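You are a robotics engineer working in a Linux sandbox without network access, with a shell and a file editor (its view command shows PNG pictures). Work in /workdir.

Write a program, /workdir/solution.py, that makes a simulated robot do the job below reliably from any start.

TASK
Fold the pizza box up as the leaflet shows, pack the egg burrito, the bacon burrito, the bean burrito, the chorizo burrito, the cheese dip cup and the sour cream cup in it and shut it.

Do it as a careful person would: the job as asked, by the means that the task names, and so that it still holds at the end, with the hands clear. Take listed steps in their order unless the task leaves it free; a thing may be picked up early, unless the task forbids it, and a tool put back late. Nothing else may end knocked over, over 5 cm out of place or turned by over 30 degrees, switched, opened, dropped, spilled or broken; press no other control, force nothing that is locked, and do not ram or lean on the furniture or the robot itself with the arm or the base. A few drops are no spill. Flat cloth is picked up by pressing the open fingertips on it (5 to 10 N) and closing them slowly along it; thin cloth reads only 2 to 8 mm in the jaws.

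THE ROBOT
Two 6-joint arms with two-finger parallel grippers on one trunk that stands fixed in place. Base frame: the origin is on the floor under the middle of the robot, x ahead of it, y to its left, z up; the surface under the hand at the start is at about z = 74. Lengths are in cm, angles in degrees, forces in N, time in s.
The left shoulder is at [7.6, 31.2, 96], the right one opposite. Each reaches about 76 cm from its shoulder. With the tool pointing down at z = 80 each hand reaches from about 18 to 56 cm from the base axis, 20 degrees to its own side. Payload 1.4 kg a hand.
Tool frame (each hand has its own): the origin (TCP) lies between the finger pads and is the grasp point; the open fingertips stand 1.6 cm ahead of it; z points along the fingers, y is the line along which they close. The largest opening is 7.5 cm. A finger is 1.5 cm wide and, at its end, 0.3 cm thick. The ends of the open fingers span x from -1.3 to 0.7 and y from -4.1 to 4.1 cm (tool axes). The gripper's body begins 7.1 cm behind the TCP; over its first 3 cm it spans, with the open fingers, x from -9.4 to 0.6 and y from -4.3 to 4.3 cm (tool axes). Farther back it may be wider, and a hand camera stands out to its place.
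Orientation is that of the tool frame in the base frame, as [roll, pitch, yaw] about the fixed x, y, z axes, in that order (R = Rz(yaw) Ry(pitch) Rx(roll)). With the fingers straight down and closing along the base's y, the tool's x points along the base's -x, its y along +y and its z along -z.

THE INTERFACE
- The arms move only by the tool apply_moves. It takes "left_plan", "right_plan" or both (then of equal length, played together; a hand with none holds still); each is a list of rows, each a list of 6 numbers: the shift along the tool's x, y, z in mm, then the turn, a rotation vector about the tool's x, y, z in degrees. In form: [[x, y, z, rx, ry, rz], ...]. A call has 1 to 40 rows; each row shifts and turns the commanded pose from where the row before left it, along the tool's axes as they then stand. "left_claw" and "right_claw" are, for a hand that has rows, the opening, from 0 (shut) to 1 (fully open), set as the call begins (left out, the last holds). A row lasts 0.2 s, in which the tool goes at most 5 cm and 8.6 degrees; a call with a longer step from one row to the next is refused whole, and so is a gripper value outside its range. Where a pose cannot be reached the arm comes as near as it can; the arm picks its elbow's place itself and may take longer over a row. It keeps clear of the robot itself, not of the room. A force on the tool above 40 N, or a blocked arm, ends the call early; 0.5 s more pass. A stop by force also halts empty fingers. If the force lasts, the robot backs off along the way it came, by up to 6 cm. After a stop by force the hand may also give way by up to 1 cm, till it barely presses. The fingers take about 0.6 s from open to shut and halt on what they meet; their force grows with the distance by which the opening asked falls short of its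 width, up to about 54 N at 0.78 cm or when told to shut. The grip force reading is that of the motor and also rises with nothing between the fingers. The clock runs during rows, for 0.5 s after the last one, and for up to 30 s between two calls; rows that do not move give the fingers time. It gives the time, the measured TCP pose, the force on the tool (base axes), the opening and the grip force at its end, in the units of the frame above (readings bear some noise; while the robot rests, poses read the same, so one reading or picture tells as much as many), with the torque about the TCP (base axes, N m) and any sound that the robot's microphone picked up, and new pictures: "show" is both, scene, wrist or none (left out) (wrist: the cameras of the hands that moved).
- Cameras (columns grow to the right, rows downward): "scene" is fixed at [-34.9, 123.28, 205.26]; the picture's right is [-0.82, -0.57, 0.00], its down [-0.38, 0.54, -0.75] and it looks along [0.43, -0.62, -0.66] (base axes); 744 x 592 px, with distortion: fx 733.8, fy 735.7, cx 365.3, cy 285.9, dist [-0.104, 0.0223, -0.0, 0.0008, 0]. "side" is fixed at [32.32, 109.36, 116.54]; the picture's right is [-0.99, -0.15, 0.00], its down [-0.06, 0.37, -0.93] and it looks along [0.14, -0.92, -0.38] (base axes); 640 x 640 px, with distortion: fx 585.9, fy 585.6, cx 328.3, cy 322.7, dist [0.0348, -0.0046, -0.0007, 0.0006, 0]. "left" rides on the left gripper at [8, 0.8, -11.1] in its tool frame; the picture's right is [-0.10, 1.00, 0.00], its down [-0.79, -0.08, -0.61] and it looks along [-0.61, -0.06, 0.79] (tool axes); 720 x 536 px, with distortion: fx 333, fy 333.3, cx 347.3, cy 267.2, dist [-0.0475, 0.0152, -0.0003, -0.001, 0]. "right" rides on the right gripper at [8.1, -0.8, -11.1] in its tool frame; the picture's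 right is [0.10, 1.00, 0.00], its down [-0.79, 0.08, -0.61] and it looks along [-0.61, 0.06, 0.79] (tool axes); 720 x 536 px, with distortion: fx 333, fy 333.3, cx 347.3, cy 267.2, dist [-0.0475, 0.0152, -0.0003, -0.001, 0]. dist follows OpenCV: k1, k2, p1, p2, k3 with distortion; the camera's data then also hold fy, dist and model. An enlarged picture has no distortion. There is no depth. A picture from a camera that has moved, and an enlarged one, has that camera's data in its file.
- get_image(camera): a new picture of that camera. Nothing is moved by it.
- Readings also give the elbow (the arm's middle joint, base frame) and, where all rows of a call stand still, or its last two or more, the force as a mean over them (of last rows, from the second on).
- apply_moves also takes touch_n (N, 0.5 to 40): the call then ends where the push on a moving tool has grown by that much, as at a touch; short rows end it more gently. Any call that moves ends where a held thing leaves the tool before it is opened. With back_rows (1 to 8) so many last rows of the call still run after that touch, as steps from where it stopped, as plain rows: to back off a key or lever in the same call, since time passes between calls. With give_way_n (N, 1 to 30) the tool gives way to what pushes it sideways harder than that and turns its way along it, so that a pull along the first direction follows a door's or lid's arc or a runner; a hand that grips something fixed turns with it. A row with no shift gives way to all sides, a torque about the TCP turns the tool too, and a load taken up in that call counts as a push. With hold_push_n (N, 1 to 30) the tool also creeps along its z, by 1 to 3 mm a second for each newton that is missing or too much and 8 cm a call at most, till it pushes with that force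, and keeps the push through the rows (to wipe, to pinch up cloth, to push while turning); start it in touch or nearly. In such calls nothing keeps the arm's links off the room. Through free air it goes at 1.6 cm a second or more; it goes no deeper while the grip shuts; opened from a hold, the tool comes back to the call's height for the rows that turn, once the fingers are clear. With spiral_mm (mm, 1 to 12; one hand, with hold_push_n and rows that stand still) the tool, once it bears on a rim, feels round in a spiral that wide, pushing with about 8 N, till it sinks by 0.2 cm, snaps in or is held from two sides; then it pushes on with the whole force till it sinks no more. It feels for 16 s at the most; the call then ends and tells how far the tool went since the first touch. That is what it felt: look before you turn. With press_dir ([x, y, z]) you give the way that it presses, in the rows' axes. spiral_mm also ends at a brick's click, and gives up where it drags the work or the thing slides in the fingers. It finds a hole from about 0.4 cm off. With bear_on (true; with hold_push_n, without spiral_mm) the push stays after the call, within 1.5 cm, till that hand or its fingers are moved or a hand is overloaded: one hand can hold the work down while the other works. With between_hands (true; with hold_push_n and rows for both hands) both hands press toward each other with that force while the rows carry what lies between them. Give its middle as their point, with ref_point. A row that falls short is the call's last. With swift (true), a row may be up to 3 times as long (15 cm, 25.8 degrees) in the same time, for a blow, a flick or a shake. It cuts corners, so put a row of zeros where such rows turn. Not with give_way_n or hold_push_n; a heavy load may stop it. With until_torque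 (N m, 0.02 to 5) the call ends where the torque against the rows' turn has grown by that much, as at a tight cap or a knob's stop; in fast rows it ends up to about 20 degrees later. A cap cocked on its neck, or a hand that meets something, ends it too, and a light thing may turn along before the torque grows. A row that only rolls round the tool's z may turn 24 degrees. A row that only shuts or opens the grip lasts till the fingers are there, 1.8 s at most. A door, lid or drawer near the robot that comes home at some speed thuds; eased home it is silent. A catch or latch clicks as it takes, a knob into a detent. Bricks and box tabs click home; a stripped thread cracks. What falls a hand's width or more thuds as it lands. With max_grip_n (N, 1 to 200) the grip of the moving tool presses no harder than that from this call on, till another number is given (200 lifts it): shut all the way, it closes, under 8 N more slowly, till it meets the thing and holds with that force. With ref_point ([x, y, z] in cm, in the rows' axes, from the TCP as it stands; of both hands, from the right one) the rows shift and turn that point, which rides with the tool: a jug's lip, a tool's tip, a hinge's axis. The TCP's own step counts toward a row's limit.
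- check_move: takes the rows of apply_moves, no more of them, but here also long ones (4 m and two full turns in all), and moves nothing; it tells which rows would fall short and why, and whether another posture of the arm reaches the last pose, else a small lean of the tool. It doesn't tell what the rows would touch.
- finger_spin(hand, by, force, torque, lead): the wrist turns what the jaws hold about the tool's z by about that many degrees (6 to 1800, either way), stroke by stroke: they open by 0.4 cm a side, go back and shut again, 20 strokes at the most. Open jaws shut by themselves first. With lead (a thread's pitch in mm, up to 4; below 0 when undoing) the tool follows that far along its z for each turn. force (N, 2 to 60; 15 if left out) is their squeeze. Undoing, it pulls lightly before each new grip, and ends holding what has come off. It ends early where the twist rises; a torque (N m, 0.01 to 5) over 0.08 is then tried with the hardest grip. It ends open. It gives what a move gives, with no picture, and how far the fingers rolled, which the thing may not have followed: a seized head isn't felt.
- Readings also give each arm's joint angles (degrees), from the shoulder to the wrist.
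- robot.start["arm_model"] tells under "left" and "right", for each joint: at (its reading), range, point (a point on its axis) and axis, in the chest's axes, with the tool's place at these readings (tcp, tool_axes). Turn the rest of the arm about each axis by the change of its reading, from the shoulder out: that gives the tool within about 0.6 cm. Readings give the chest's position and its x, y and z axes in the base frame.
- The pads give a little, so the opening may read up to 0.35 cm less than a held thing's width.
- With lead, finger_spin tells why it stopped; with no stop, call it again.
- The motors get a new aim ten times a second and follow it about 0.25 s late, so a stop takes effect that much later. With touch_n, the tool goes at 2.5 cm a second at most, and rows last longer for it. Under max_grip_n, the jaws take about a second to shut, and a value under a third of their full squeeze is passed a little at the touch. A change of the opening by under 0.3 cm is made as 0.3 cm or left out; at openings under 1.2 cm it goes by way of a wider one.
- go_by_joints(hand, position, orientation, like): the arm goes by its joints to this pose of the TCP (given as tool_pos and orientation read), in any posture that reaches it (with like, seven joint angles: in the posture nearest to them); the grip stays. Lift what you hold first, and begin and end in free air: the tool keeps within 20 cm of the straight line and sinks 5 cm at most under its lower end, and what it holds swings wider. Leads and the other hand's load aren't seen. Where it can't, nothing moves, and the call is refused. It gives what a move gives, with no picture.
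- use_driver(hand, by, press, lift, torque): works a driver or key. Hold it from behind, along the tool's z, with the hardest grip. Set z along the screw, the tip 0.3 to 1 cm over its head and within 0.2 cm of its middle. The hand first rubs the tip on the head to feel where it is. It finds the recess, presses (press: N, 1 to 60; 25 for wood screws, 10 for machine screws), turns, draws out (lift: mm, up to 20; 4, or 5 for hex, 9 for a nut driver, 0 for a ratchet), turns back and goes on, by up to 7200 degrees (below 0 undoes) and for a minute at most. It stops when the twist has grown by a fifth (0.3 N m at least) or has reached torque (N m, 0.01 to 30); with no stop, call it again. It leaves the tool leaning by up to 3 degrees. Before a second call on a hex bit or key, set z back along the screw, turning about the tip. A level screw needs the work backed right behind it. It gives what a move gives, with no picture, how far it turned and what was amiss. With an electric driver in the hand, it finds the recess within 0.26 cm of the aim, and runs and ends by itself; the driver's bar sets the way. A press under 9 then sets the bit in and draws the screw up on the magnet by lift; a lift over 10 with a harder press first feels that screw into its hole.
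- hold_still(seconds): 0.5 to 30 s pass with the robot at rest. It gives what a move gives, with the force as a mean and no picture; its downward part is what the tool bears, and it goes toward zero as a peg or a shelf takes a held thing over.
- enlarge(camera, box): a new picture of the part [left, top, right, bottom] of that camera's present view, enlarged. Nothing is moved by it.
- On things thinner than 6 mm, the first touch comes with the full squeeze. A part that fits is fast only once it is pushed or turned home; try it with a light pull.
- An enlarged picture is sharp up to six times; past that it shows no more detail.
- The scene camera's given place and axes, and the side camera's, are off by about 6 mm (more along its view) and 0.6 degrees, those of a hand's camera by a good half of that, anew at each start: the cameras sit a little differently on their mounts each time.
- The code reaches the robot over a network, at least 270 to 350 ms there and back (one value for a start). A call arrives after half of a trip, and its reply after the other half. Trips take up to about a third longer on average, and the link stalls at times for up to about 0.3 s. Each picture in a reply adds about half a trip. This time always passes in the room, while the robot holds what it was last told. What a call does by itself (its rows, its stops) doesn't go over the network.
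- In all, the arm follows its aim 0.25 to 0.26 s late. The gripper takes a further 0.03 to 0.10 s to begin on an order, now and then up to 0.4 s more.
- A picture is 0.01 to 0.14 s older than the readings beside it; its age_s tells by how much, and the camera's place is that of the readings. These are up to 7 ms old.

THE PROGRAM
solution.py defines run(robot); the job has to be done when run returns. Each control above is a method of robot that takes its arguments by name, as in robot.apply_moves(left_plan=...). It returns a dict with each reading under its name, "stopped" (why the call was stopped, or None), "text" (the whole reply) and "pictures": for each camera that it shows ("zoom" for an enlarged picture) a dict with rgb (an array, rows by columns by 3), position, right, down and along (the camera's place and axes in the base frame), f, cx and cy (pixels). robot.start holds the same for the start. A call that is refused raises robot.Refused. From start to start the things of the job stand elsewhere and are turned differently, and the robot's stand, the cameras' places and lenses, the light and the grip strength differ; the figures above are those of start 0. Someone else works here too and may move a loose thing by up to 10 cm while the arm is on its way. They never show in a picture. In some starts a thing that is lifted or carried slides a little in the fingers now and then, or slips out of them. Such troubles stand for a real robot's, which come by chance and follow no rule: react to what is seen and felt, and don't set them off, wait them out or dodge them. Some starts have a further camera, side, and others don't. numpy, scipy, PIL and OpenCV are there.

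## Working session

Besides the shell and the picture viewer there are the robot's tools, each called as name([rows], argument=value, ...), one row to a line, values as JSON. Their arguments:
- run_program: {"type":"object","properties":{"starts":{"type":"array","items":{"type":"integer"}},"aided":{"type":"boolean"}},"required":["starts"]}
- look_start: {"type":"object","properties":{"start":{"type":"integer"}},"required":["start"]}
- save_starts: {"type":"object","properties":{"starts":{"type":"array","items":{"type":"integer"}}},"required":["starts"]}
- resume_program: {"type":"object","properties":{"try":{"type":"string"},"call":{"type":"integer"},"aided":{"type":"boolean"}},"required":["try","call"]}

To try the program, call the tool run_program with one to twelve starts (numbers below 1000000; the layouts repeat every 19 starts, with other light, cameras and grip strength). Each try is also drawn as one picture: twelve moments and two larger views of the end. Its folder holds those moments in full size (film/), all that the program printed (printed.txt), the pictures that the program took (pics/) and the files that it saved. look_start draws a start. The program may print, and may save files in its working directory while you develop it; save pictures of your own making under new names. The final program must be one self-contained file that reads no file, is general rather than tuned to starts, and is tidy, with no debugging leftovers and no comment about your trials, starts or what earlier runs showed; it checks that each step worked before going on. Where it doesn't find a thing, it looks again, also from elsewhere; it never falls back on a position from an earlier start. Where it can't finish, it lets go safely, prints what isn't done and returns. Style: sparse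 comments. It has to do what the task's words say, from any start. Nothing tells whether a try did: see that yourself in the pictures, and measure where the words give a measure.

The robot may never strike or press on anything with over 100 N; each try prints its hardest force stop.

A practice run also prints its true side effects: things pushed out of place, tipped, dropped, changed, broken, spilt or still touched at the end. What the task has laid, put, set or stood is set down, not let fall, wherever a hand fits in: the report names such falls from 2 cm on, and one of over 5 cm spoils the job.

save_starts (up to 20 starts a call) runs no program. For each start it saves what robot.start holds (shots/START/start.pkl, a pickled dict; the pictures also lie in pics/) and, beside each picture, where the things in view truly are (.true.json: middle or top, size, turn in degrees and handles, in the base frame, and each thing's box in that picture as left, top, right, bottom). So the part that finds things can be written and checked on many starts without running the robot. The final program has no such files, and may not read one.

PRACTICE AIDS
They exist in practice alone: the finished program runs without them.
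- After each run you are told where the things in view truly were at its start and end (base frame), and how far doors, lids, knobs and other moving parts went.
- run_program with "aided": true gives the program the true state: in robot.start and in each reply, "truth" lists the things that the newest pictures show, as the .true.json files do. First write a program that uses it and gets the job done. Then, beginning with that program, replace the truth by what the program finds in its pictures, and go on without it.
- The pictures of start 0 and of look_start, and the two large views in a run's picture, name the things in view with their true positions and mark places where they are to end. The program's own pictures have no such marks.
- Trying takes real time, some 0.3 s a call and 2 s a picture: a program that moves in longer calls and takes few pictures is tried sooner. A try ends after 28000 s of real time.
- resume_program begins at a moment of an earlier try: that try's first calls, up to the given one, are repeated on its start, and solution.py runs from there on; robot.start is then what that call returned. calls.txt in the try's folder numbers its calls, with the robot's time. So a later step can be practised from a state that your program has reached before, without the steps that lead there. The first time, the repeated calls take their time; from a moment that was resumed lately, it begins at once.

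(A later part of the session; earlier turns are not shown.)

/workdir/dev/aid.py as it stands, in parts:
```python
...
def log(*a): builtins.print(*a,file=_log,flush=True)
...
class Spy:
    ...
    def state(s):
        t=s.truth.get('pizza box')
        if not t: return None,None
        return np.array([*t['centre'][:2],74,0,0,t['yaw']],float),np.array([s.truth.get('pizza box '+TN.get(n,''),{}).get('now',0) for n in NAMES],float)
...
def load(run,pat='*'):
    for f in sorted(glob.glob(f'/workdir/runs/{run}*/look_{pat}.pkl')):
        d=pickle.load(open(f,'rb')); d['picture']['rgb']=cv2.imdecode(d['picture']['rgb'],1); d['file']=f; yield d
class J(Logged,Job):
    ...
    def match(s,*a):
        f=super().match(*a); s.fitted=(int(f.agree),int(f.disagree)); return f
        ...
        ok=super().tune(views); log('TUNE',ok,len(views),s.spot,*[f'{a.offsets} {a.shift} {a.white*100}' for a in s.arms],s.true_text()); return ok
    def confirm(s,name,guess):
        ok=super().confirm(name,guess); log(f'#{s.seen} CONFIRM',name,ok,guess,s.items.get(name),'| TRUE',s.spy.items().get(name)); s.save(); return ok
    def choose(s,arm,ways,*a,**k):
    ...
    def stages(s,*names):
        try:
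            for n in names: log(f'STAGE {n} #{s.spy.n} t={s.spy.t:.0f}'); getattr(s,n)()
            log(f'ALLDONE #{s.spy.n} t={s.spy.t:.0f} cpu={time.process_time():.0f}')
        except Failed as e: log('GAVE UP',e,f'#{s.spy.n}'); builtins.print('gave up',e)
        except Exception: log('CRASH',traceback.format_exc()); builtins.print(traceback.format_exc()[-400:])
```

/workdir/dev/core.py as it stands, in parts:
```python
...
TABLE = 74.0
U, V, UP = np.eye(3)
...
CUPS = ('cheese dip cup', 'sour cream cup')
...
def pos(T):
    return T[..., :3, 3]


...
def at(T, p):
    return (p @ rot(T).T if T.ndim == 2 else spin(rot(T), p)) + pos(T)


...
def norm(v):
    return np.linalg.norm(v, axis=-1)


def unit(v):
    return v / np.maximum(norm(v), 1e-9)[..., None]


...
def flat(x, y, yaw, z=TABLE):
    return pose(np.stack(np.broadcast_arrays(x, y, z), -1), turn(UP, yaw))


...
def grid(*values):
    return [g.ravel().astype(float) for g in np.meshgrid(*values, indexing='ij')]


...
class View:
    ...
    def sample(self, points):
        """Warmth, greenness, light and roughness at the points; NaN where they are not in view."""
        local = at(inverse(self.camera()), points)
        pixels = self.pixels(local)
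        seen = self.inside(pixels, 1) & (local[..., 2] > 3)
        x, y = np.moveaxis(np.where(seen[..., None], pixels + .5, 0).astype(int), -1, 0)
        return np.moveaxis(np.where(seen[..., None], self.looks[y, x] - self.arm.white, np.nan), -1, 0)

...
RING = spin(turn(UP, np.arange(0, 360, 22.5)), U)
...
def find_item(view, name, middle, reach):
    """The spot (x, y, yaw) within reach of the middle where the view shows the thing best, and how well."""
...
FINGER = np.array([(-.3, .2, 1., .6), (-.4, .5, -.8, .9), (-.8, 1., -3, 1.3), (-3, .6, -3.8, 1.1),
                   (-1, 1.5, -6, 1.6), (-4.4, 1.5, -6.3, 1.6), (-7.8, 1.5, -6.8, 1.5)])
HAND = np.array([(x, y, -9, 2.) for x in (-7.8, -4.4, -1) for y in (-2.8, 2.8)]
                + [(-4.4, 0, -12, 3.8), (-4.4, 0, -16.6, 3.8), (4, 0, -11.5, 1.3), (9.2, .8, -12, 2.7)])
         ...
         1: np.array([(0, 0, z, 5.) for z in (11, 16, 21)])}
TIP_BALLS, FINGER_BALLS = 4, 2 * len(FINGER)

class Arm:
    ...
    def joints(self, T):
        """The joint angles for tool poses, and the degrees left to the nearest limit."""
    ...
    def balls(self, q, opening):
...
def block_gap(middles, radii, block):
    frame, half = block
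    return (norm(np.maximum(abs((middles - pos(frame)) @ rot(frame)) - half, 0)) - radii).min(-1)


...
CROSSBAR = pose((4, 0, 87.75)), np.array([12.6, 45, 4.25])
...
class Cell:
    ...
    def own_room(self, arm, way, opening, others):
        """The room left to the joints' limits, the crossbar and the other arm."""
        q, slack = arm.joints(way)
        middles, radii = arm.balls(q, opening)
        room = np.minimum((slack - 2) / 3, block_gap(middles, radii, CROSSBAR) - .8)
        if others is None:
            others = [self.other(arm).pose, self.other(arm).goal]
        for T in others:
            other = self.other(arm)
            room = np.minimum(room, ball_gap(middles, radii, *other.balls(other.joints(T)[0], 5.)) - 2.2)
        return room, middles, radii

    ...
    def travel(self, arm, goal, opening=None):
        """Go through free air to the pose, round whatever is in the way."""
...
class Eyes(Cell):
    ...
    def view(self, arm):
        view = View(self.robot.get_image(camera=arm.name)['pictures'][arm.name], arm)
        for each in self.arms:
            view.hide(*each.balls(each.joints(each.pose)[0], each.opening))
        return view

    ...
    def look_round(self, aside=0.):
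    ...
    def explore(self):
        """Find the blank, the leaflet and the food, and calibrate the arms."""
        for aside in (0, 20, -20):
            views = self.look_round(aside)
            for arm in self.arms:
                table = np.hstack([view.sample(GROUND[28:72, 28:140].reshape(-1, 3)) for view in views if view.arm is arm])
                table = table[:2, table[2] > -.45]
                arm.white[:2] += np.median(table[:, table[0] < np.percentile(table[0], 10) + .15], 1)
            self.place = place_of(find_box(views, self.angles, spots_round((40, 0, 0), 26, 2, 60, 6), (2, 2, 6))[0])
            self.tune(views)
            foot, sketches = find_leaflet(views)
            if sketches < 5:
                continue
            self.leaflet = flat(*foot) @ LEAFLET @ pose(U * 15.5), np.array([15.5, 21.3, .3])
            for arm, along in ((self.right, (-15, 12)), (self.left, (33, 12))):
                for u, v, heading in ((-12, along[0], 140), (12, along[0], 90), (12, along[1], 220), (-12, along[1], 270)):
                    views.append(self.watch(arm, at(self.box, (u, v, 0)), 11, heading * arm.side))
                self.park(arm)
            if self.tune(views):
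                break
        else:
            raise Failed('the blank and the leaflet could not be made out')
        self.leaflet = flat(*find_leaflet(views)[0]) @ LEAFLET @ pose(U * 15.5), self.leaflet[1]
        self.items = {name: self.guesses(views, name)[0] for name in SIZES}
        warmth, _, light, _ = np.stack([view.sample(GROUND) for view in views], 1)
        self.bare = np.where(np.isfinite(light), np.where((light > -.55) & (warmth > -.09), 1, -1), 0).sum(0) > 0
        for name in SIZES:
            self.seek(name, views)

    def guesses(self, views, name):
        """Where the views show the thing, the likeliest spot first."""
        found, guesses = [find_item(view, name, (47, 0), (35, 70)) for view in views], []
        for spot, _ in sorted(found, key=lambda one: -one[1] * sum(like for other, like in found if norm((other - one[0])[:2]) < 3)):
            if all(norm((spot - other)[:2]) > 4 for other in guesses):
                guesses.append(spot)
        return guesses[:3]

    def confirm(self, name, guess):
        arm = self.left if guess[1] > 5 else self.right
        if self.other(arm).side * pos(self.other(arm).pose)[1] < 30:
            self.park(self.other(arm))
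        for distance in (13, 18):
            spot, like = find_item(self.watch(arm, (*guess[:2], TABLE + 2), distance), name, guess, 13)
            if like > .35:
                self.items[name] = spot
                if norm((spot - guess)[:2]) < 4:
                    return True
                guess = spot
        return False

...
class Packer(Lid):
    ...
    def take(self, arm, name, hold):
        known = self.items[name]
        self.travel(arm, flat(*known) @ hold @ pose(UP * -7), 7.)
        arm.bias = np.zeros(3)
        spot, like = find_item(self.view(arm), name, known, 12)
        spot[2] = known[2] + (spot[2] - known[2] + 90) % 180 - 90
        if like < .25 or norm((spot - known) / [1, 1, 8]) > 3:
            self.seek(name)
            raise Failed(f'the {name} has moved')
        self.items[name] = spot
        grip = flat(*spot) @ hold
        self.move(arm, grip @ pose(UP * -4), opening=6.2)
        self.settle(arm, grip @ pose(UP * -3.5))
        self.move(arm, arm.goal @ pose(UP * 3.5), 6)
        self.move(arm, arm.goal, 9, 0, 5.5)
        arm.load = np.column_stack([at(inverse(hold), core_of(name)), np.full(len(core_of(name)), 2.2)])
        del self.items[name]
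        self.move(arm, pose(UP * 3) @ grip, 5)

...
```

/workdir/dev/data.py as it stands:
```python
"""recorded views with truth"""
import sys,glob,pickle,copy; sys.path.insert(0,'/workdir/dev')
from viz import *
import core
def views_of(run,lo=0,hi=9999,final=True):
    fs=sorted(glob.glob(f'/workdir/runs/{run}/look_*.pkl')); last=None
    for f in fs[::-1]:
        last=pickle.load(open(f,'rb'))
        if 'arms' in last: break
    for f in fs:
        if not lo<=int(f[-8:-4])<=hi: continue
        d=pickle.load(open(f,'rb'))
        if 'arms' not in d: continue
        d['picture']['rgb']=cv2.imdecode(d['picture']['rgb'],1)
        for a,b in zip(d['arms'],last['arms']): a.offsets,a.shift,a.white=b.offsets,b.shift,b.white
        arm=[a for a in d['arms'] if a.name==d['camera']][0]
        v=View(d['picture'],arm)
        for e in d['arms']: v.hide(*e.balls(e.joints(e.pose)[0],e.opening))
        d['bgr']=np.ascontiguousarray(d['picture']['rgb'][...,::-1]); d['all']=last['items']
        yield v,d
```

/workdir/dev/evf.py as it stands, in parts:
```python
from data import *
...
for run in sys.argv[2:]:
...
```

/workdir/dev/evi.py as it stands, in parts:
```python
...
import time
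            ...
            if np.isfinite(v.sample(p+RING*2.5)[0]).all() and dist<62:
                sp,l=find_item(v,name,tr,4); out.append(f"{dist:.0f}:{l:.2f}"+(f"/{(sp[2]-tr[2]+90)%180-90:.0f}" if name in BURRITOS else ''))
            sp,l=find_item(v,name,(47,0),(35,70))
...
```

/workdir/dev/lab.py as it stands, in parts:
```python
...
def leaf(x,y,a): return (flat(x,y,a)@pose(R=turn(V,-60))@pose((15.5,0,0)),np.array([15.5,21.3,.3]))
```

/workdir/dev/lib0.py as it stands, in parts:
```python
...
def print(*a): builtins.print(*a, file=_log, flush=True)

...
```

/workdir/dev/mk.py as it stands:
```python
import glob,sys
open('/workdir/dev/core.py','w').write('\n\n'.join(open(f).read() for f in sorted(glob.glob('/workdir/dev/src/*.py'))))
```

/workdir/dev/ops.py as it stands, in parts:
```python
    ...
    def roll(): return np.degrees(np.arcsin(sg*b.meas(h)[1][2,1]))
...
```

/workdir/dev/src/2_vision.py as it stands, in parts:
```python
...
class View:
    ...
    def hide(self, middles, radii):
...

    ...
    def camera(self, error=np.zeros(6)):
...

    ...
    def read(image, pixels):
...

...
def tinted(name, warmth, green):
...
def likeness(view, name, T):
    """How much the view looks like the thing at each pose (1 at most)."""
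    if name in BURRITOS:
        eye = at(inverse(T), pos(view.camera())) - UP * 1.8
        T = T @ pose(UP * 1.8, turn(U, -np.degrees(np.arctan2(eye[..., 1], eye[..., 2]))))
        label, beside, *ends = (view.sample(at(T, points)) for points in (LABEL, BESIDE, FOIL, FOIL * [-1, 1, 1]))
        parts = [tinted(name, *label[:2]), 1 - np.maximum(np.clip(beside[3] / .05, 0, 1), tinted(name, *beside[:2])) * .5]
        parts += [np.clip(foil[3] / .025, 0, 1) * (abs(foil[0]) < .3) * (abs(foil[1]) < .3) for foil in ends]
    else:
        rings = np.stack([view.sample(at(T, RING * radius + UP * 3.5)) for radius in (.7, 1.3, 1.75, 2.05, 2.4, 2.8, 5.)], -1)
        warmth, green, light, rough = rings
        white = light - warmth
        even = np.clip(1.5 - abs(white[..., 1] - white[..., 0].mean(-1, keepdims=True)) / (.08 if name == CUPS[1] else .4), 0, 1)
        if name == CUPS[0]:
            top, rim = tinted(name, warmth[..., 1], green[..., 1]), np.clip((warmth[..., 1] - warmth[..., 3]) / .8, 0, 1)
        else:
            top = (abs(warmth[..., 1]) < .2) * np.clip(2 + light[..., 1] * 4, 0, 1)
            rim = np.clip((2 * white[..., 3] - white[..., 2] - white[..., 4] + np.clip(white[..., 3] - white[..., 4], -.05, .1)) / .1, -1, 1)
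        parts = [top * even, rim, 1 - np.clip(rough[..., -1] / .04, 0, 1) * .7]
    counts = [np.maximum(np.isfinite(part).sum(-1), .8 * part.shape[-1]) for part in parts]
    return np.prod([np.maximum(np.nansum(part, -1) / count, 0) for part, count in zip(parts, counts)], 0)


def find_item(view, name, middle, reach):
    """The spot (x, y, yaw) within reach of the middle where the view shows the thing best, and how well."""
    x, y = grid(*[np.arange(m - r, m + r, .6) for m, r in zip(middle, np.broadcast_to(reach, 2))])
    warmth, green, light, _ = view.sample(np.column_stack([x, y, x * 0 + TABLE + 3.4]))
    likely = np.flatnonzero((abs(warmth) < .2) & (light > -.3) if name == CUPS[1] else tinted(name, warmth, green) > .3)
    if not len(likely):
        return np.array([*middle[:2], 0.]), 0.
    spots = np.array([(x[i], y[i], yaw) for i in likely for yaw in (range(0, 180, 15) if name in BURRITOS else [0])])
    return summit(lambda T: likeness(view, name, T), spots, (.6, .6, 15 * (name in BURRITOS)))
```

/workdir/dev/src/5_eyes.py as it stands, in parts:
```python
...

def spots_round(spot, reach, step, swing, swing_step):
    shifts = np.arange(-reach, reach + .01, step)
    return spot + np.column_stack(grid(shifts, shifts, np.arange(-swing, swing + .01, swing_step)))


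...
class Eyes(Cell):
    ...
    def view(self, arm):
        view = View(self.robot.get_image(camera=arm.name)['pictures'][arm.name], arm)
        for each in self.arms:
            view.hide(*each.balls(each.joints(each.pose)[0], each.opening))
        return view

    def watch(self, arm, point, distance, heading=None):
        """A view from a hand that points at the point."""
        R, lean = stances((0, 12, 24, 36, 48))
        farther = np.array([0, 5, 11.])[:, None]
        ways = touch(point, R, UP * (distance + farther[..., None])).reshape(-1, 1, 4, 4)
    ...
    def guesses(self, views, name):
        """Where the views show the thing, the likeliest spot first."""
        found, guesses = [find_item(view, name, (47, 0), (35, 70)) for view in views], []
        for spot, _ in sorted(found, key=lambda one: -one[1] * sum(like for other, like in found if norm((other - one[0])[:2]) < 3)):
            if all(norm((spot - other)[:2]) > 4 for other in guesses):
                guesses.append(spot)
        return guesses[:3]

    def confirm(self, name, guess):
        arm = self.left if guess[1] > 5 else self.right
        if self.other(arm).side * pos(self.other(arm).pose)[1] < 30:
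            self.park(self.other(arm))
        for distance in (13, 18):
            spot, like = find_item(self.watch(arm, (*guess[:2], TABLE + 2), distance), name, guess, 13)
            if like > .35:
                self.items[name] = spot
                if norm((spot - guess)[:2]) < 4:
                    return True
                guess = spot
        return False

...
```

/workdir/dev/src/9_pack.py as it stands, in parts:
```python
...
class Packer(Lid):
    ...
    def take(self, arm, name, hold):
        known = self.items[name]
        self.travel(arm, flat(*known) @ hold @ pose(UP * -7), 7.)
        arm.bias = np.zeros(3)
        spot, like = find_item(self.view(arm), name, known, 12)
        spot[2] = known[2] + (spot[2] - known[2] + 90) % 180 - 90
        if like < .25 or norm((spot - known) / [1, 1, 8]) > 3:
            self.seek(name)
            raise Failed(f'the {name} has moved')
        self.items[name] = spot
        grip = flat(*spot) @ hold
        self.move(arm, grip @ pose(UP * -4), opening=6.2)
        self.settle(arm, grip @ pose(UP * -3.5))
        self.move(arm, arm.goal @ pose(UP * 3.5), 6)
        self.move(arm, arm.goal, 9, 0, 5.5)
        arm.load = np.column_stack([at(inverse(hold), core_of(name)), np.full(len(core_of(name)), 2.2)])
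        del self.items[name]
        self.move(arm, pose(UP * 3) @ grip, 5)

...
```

View /tmp/a.png

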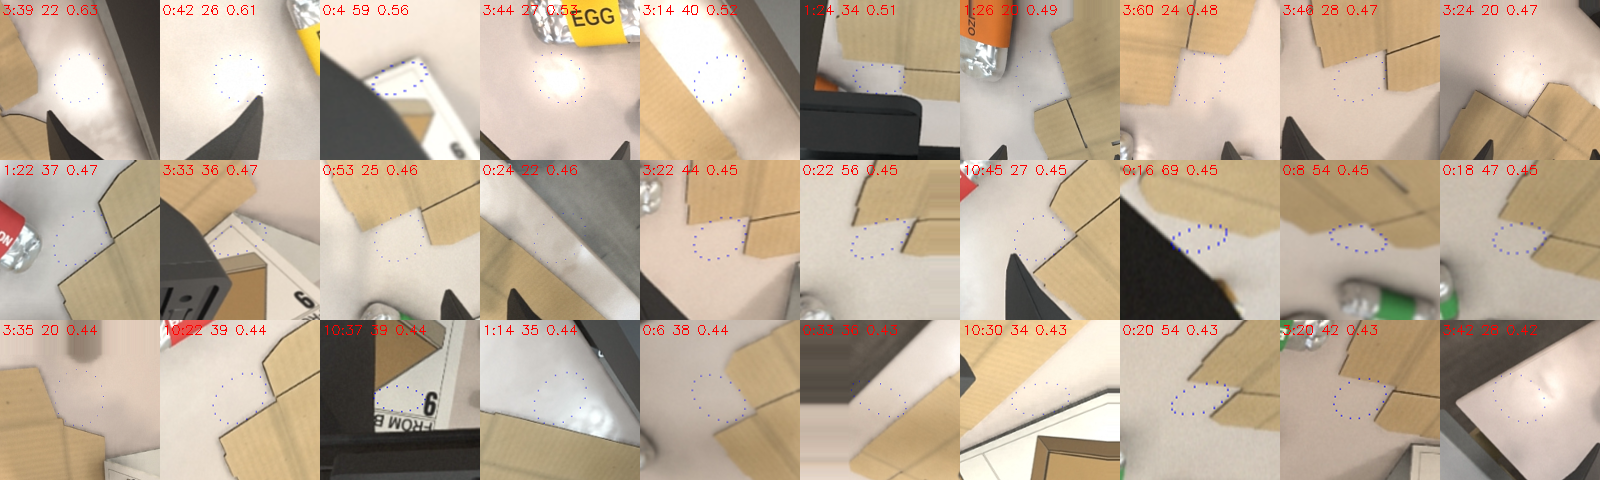

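```bash
cd /workdir && cat > /tmp/t.py <<'EOF'
from data import *
for run,n in (('070_start3',52),('070_start3',54),('070_start3',12),('070_start10',53),('070_start10',10),('070_start1',10),('070_start0',10)):
    for v,d in views_of(run,n,n):
        tr=d['all'][CUPS[1]]; sp,l=find_item(v,CUPS[1],tr,4); T=flat(*sp)
        rs=np.arange(1.4,2.9,.1); S=np.stack([v.sample(at(T,RING*r+UP*3.5)) for r in rs],-1)
        print(run,n,round(l,2)); print(' light',(np.nanmedian(S[2]-S[2][:,:1],0)*100).round().astype(int),'warm',(np.nanmedian(S[0],0)*100).round().astype(int)[::2]); print(' rough',np.sort(S[3][:,6]*1000).round())
for run,n in (('070_start3',39),('070_start0',42),('070_start3',44),('070_start3',46)):
    for v,d in views_of(run,n,n):
        sp,l=find_item(v,CUPS[1],(47,0),(35,70)); T=flat(*sp)
        rs=np.arange(1.4,2.9,.1); S=np.stack([v.sample(at(T,RING*r+UP*3.5)) for r in rs],-1)
        print('FP',run,n,round(l,2)); print(' light',(np.nanmedian(S[2]-S[2][:,:1],0)*100).round().astype(int),'warm',(np.nanmedian(S[0],0)*100).round().astype(int)[::2]); print(' rough',np.sort(S[3][:,6]*1000).round())
EOF
dev/py /tmp/t.py
```

```text
070_start3 52 0.36
 light [ 0  0  0 -1 -1 -1 -1 -1 -2 -2 -2 -2 -2 -2 -3] warm [-15 -14 -13 -12 -11 -11 -10  -9]
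 rough [ 1.  1.  1.  1.  1.  1.  1.  2.  2.  3.  3.  4.  9. 10. 13. 19.]
070_start3 54 0.94
 light [  0   0   0  -1  -1  -1  -2  -4 -10 -17 -18 -17 -15 -15 -14] warm [-16 -16 -14 -13  -6   1   0   0]
 rough [19. 19. 23. 23. 24. 26. 26. 28. 29. 31. 33. 33. 34. 35. 36. 42.]
070_start3 12 0.6
 light [  0   0  -2  -3  -4  -5  -6 -11 -16 -22 -28 -30 -30 -29 -31] warm [-2 -2 -2 -2 -1  1  4  4]
 rough [26. 30. 30. 34. 35. 35. 35. 36. 37. 40. 40. 42. 43. 52. nan nan]
070_start10 53 0.7
 light [  0  -1  -3  -5  -8 -13  -8  -8 -11 -16 -21 -23 -24 -23 -24] warm [-4 -3 -4 -5 -4  0  2  2]
 rough [22. 24. 28. 28. 29. 35. 35. 35. 38. 41. 41. 42. 43. 51. 54. 55.]
070_start10 10 0.68
 light [  0  -1  -2  -5  -5  -9 -12 -13 -14 -18 -21 -23 -25 -26 -27] warm [-5 -5 -4 -4 -3  0  1  1]
 rough [35. 36. 36. 37. 38. 39. 39. 40. 42. 42. 43. 44. 48. 51. 52. 53.]
070_start1 10 0.89
 light [  0   0  -1  -1  -3  -5  -7 -11 -14 -21 -25 -26 -26 -26 -26] warm [-1 -2 -4 -5 -5 -2 -1  0]
 rough [26. 26. 27. 27. 28. 29. 30. 32. 33. 35. 39. 40. 42. 44. 46. 46.]
070_start0 10 0.89
 light [  0   0  -1  -2  -3  -2  -2  -3  -5  -8 -10 -10  -9  -9  -8] warm [-10 -10  -9  -9  -7  -5  -5  -5]
 rough [ 9. 10. 12. 13. 14. 14. 16. 17. 17. 17. 19. 22. 26. 29. 32. 35.]
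FP 070_start3 39 0.63
 light [ 0  0  0  0  0  0  0 -1 -2 -3 -4 -6 -7 -8 -9] warm [-14 -14 -13 -13 -10  -9  -8  -7]
 rough [ 1.  1.  1.  1.  2.  2.  2.  3.  4.  4.  4.  5. 10. 23. 29. 33.]
FP 070_start0 42 0.61
 light [ 0  0  0  0  0  0 -1 -1 -1 -2 -2 -2 -3 -3 -3] warm [-11 -11 -11  -9  -7  -6  -5  -4]
 rough [ 1.  2.  2.  2.  2.  2.  3.  3.  3.  3.  3.  3.  4. 17. 20. 52.]
FP 070_start3 44 0.53
 light [  0   0  -1  -1  -1  -2  -3  -4  -5  -6  -7  -9 -10 -11 -12] warm [-12 -10  -8  -6  -4  -2  -2  -2]
 rough [ 3.  4.  4.  5.  5.  5.  5.  5.  6.  6.  7.  8.  9.  9. 13. 13.]
FP 070_start3 46 0.47
 light [ 0  0  0  0  0  0  0  0  0  0 -1 -2 -3 -5 -7] warm [2 2 2 2 2 3 3 3]
 rough [ 2.  2.  2.  2.  2.  2.  2.  4.  5.  7. 13. 22. 22. 25. 41. 52.]
```

```bash
cd /workdir && python3 - <<'EOF'
s=open('dev/src/2_vision.py').read()
a=s.index("        rings = np.stack([view.sample"); b=s.index("    counts = [np.maximum")
s=s[:a]+'''        middle, top, rim, beside, far = (view.sample(at(T, RING * radius + UP * 3.5)) for radius in (.6, 1.4, 2.05, 2.55, 5.))
        if name == CUPS[0]:
            inner, step = tinted(name, *top[:2]) * tinted(name, *middle[:2]), np.clip((top[0] - rim[0]) / .8, 0, 1)
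        else:
            inner = (abs(top[0]) < .2) * np.clip(2 + top[2] * 4, 0, 1) * np.clip(1.5 - abs(top[2] - np.roll(middle[2], 8, -1)) / .08, 0, 1)
            step = .8 + .2 * np.clip((rim[2] - beside[2] - rim[0] + beside[0]) / .15, -1, 1)
        edge = np.clip((np.minimum(rim[3], np.roll(rim[3], 8, -1)) - .003) / .009, 0, 1)
        parts = [inner, step, edge, 1 - np.clip(far[3] / .04, 0, 1) * .7]
'''+s[b:]
open('dev/src/2_vision.py','w').write(s)
EOF
python3 dev/mk.py; dev/py dev/evi.py cheese,sour 070_start10 070_start0 070_start1 070_start3;dev/py dev/evf.py sour 070_start10 070_start0 070_start1 070_start3
```

```text
start10 cheese 50:0.68 49:0.58 51:0.56 36:0.74 34:0.56 23:0.87 23:0.86 | FP [(0.43, 22), (0.37, 4), (0.36, 49), (0.17, 45)] 0s
start10 sour c 58:0.67 59:0.78 58:0.75 58:0.72 55:0.40 47:0.84 43:0.15 32:0.82 32:0.83 24:0.80 | FP [(0.6, 22), (0.6, 14), (0.56, 18), (0.52, 20)] 4s
start0 cheese 59:0.47 61:0.50 56:0.26 58:0.27 56:0.50 53:0.49 24:0.90 | FP [(0.44, 53), (0.41, 6), (0.36, 20), (0.35, 16)] 0s
start0 sour c 41:0.79 | FP [(0.69, 4), (0.6, 35), (0.57, 6), (0.56, 18)] 3s
start1 cheese 43:0.84 42:0.81 46:0.82 49:0.84 57:0.77 46:0.00 31:0.84 | FP [(0.43, 20), (0.4, 22), (0.4, 14), (0.39, 24)] 0s
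start1 sour c 44:0.86 45:0.85 41:0.90 44:0.80 | FP [(0.57, 18), (0.54, 14), (0.52, 22), (0.5, 20)] 3s
start3 cheese 43:0.92 46:0.86 43:0.84 42:0.87 25:0.92 27:0.94 34:0.95 27:0.94 33:0.95 | FP [(0.44, 42), (0.44, 30), (0.35, 22), (0.24, 60)] 0s
start3 sour c 37:0.91 36:0.58 27:0.81 25:0.52 31:0.94 25:0.50 31:0.93 | FP [(0.65, 16), (0.59, 18), (0.58, 22), (0.58, 8)] 4s
```

View /tmp/a.png

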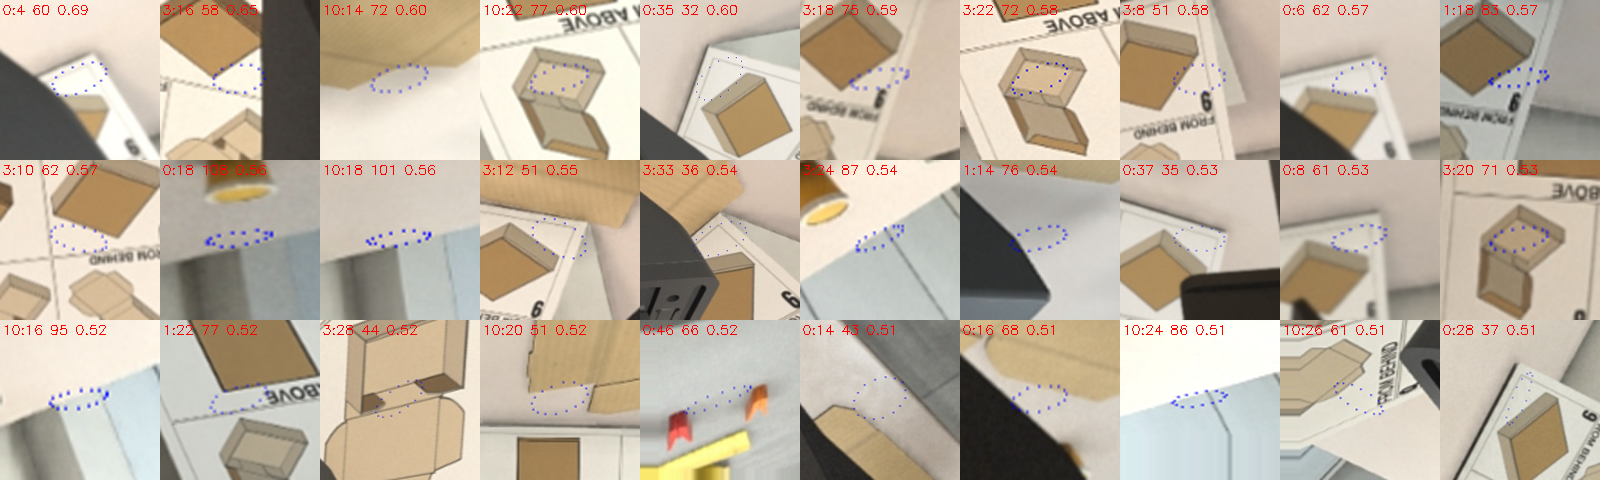

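```bash
cd /workdir && python3 - <<'EOF'
def sub(f,a,b):
    s=open(f).read(); assert s.count(a)==1,(f,a,s.count(a)); open(f,'w').write(s.replace(a,b))
sub('dev/src/2_vision.py',"""    warmth, green, light, _ = view.sample(np.column_stack([x, y, x * 0 + TABLE + 3.4]))
    likely = np.flatnonzero((abs(warmth) < .2) & (light > -.3) if name == CUPS[1] else tinted(name, warmth, green) > .3)
""","""    tops = np.column_stack([x, y, x * 0 + TABLE + 3.4])
    warmth, green, light, _ = view.sample(tops)
    coloured = (abs(warmth) < .2) & (light > -.5) if name == CUPS[1] else tinted(name, warmth, green) > .3
    likely = np.flatnonzero(coloured & (unit(pos(view.camera()) - tops)[:, 2] > .45))
""")
sub('dev/src/2_vision.py',"np.clip(2 + top[2] * 4, 0, 1)","np.clip(2.6 + top[2] * 4, 0, 1)")
sub('dev/src/5_eyes.py',"""            view.hide(*each.balls(each.joints(each.pose)[0], each.opening))
        return view
""","""            view.hide(*each.balls(each.joints(each.pose)[0], each.opening))
        return view

    def sight(self, view, name, middle, reach):
        view.hide(at(self.leaflet[0], LEAFLET_BALLS), np.full(len(LEAFLET_BALLS), 2.4))
        return find_item(view, name, middle, reach)
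""")
sub('dev/src/5_eyes.py',"""

def spots_round""","""LEAFLET_BALLS = np.column_stack(grid(np.linspace(-14, 14, 10), np.linspace(-20, 20, 14), [0]))


def spots_round""")
sub('dev/src/5_eyes.py',"[find_item(view, name, (47, 0), (35, 70)) for","[self.sight(view, name, (47, 0), (35, 70)) for")
sub('dev/src/5_eyes.py',"spot, like = find_item(self.watch(","spot, like = self.sight(self.watch(")
sub('dev/src/9_pack.py',"spot, like = find_item(self.view(arm)","spot, like = self.sight(self.view(arm)")
sub('dev/data.py',"        d['bgr']=","        if leaf is not None and hide: v.hide(at(leaf[0],LEAFLET_BALLS),np.full(len(LEAFLET_BALLS),2.4))\n        d['bgr']=")
sub('dev/data.py',"final=True):\n","hide=True):\n    leaf=last_state(run)[2]['leaflet']\n")
sub('dev/data.py',"def views_of","""def states(run):
    S=[]; fh=open(f'/workdir/runs/{run}/state.pkl','rb')
    try:
        while 1: S.append(pickle.load(fh))
    except EOFError: return S
def last_state(run): return states(run)[-1]
def views_of""")
sub('dev/evi.py',"else ''))","else f'/{norm((sp-tr)[:2]):.1f}'))")
EOF
python3 dev/mk.py; dev/py dev/evi.py cheese,sour,egg 070_start10 070_start0 070_start1 070_start3;dev/py dev/evf.py sour 070_start10 070_start0 070_start1 070_start3;  dev/py /tmp/t.py 2>&1 | head -3
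```

```text
start10 egg bu 34:0.83/-3 28:0.79/-4 | FP [(0.44, 8), (0.39, 37), (0.39, 10), (0.38, 6)] 0s
start10 cheese 50:0.68/1.5 49:0.58/1.5 51:0.56/1.8 36:0.56/3.3 34:0.49/1.6 23:0.87/1.9 23:0.86/1.8 | FP [(0.43, 22), (0.36, 49), (0.17, 45), (0.01, 14)] 0s
start10 sour c 58:0.67/1.4 59:0.78/1.6 58:0.75/1.4 58:0.72/1.9 47:0.00/0.0 43:0.00/0.0 32:0.82/2.4 32:0.83/2.4 24:0.80/2.7 | FP [(0.59, 14), (0.55, 20), (0.54, 22), (0.54, 18)] 2s
start0 egg bu 60:0.57/-6 43:0.73/2 41:0.72/5 44:0.72/4 46:0.71/11 24:0.82/0 30:0.72/-8 | FP [(0.3, 51), (0.28, 4), (0.25, 12), (0.25, 10)] 1s
start0 cheese 59:0.47/0.6 61:0.50/5.3 56:0.26/0.1 58:0.27/0.5 56:0.00/0.0 53:0.00/0.0 24:0.90/1.3 | FP [(0.44, 53), (0.41, 18), (0.41, 6), (0.36, 20)] 0s
start0 sour c 41:0.79/0.1 | FP [(0.51, 16), (0.51, 14), (0.48, 4), (0.46, 42)] 2s
start1 egg bu 59:0.64/1 37:0.72/1 39:0.72/-5 38:0.74/-7 40:0.73/-5 27:0.66/-20 | FP [(0.3, 12), (0.28, 28), (0.27, 10), (0.24, 8)] 0s
start1 cheese 43:0.84/0.2 42:0.80/0.2 46:0.82/0.2 49:0.84/0.4 57:0.77/1.0 46:0.00/0.0 31:0.84/1.3 | FP [(0.43, 20), (0.4, 22), (0.4, 14), (0.39, 24)] 0s
start1 sour c 44:0.86/0.6 45:0.85/0.1 41:0.90/0.3 44:0.80/0.9 | FP [(0.53, 22), (0.53, 14), (0.49, 24), (0.46, 30)] 2s
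start3 egg bu 33:0.84/-1 25:0.84/-1 24:0.82/0 | FP [(0.35, 16), (0.28, 8), (0.23, 6), (0.2, 10)] 1s
start3 cheese 43:0.92/0.4 46:0.86/0.4 43:0.84/0.2 42:0.87/0.3 25:0.92/0.1 27:0.94/0.3 34:0.95/0.1 27:0.94/0.3 33:0.95/0.1 | FP [(0.44, 42), (0.35, 22), (0.24, 60), (0.23, 44)] 0s
start3 sour c 37:0.91/0.3 36:0.58/0.8 27:0.81/0.2 25:0.52/0.6 31:0.94/0.1 25:0.50/0.6 31:0.93/0.1 | FP [(0.48, 20), (0.46, 44), (0.46, 14), (0.45, 26)] 3s
070_start3 52 0.52
 light [ 0 -1 -4 -6 -6 -5 -6 -7 -8 -9 -9 -8 -8 -7 -6] warm [-4 -4 -4 -5 -4 -1  0  0]
 rough [12. 13. 13. 18. 20. 21. 22. 22. 22. 23. 23. 25. 26. 26. 30. 40.]
```

```bash
cd /workdir && cat > dev/ed.py <<'EOF'
import glob
def sub(f,a,b):
    f=[g for g in glob.glob('/workdir/dev/src/*.py') if g.split('/')[-1].startswith(f)][0] if len(f)==1 else f
    s=open(f).read(); assert s.count(a)==1,(f,a,s.count(a)); open(f,'w').write(s.replace(a,b))
def between(f,a,b,new):
    f=[g for g in glob.glob('/workdir/dev/src/*.py') if g.split('/')[-1].startswith(f)][0] if len(f)==1 else f
    s=open(f).read(); assert s.count(a)==1,(f,a,s.count(a)); i=s.index(a); j=s.index(b,i+1) if b else len(s); open(f,'w').write(s[:i]+new+s[j:])
import atexit,os
atexit.register(lambda:os.system('python3 /workdir/dev/mk.py'))
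EOF
dev/py - <<'EOF'
from ed import *
sub('2',"middle, top, rim, beside, far = (view.sample(at(T, RING * radius + UP * 3.5)) for radius in (.6, 1.4, 2.05, 2.55, 5.))",
"middle, top, groove, rim, beside, far = (view.sample(at(T, RING * radius + UP * 3.5)) for radius in (.6, 1.4, 1.87, 2.1, 2.55, 5))")
sub('2',"step = .8 + .2 * np.clip((rim[2] - beside[2] - rim[0] + beside[0]) / .15, -1, 1)",
"step = (.8 + .15 * np.clip((rim[2] - beside[2] - rim[0] + beside[0]) / .15, -1, 1)\n                    + .15 * np.clip((top[2] + rim[2] - 2 * groove[2]) / .1, -1, 1))")
sub('2',"parts = [inner, step, edge, 1 -","parts = [inner, step, edge, edge, 1 -")
sub('5',"-one[1] * sum(like for other, like in found if norm((other - one[0])[:2]) < 3))","-one[1] * sum(like ** 4 for other, like in found if norm((other - one[0])[:2]) < 3))")
sub('5',"def confirm(self, name, guess):","def confirm(self, name, guess, least=.55):")
sub('5',"if like > .35:","if like > least:")
sub('5',"""        for aside in (0, 20, -20):
            views = views or self.look_round(aside)
            if any(self.confirm(name, guess) for""","""        for aside, least in ((0, .55), (20, .48), (-20, .4)):
            views = views or self.look_round(aside)
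            if any(self.confirm(name, guess, least) for""")
sub('9',"if like < .25 or","if like < .3 or")
sub('4',"""        room = np.minimum((slack - 2) / 3, block_gap(middles, radii, CROSSBAR) - .8)
""","""        room = np.minimum((slack - 2) / 3, block_gap(middles, radii, CROSSBAR) - .8)
        room = np.minimum(room, (norm((middles - arm.base)[..., :HAND_BALLS, :2]) - radii[:HAND_BALLS]).min(-1) - 11)
""")
sub('3',"TIP_BALLS, FINGER_BALLS = 4, 2 * len(FINGER)","TIP_BALLS, FINGER_BALLS, HAND_BALLS = 4, 2 * len(FINGER), 2 * len(FINGER) + len(HAND)")
sub('/workdir/dev/aid.py',"def confirm(s,name,guess):\n        ok=super().confirm(name,guess);","def confirm(s,name,guess,*a):\n        ok=super().confirm(name,guess,*a);")
EOF
dev/py dev/evi.py sour 070_start10 070_start0 070_start1 070_start3
cat > solution.py <<'EOF'
import sys; sys.path.insert(0,'/workdir/dev')
from aid import *
def run(robot):
    s=J(robot); s.peek=('wedge',); s.stages('explore','fold_tray')
EOF
cat > dev/lg <<'EOF'
#!/usr/bin/env python3
# usage: lg run_startN [lo:hi] [regex to keep] [regex to drop]
import sys,re,glob
a=sys.argv[1:]+['']*3
lo,hi=map(int,(a[1] or '0:99999').split(':'))
for d in sorted(glob.glob('/workdir/runs/'+a[0]),key=lambda d:(d.split('_')[0],int(re.findall(r'\d+',d)[-1]))):
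    print('==',d.split('/')[-1]); n=0
    for l in open(d+'/log.txt'):
        m=re.match(r'#(\d+)',l) or re.match(r'(?:STEP|STAGE).*#(\d+)',l)
        if m: n=int(m.group(1))
        if lo<=n<=hi and re.search(a[2] or '.',l) and not re.search(a[3] or r'^#\d+ travel(?!.*STOP)',l):
            l=re.sub(r'\[ +','[',l.rstrip()); l=re.sub(r' +',' ',l); l=re.sub(r':\d+','',l); print(l[:260])
EOF
chmod +x dev/lg
```

```text
start10 sour c 58:0.67/1.2 59:0.78/1.7 58:0.75/1.6 58:0.71/1.9 47:0.00/0.0 43:0.00/0.0 32:0.84/2.4 32:0.85/2.4 24:0.82/2.7 | FP [(0.55, 14), (0.51, 20), (0.5, 49), (0.5, 18)] 3s
start0 sour c 41:0.75/0.5 | FP [(0.47, 16), (0.44, 42), (0.41, 53), (0.4, 39)] 3s
start1 sour c 44:0.82/0.7 45:0.85/0.2 41:0.87/0.4 44:0.79/1.0 | FP [(0.52, 22), (0.45, 24), (0.42, 14), (0.36, 30)] 2s
start3 sour c 37:0.89/0.4 36:0.58/0.8 27:0.83/0.2 25:0.54/0.6 31:0.91/0.1 25:0.48/0.6 31:0.91/0.1 | FP [(0.46, 20), (0.39, 44), (0.36, 14), (0.35, 24)] 3s
```

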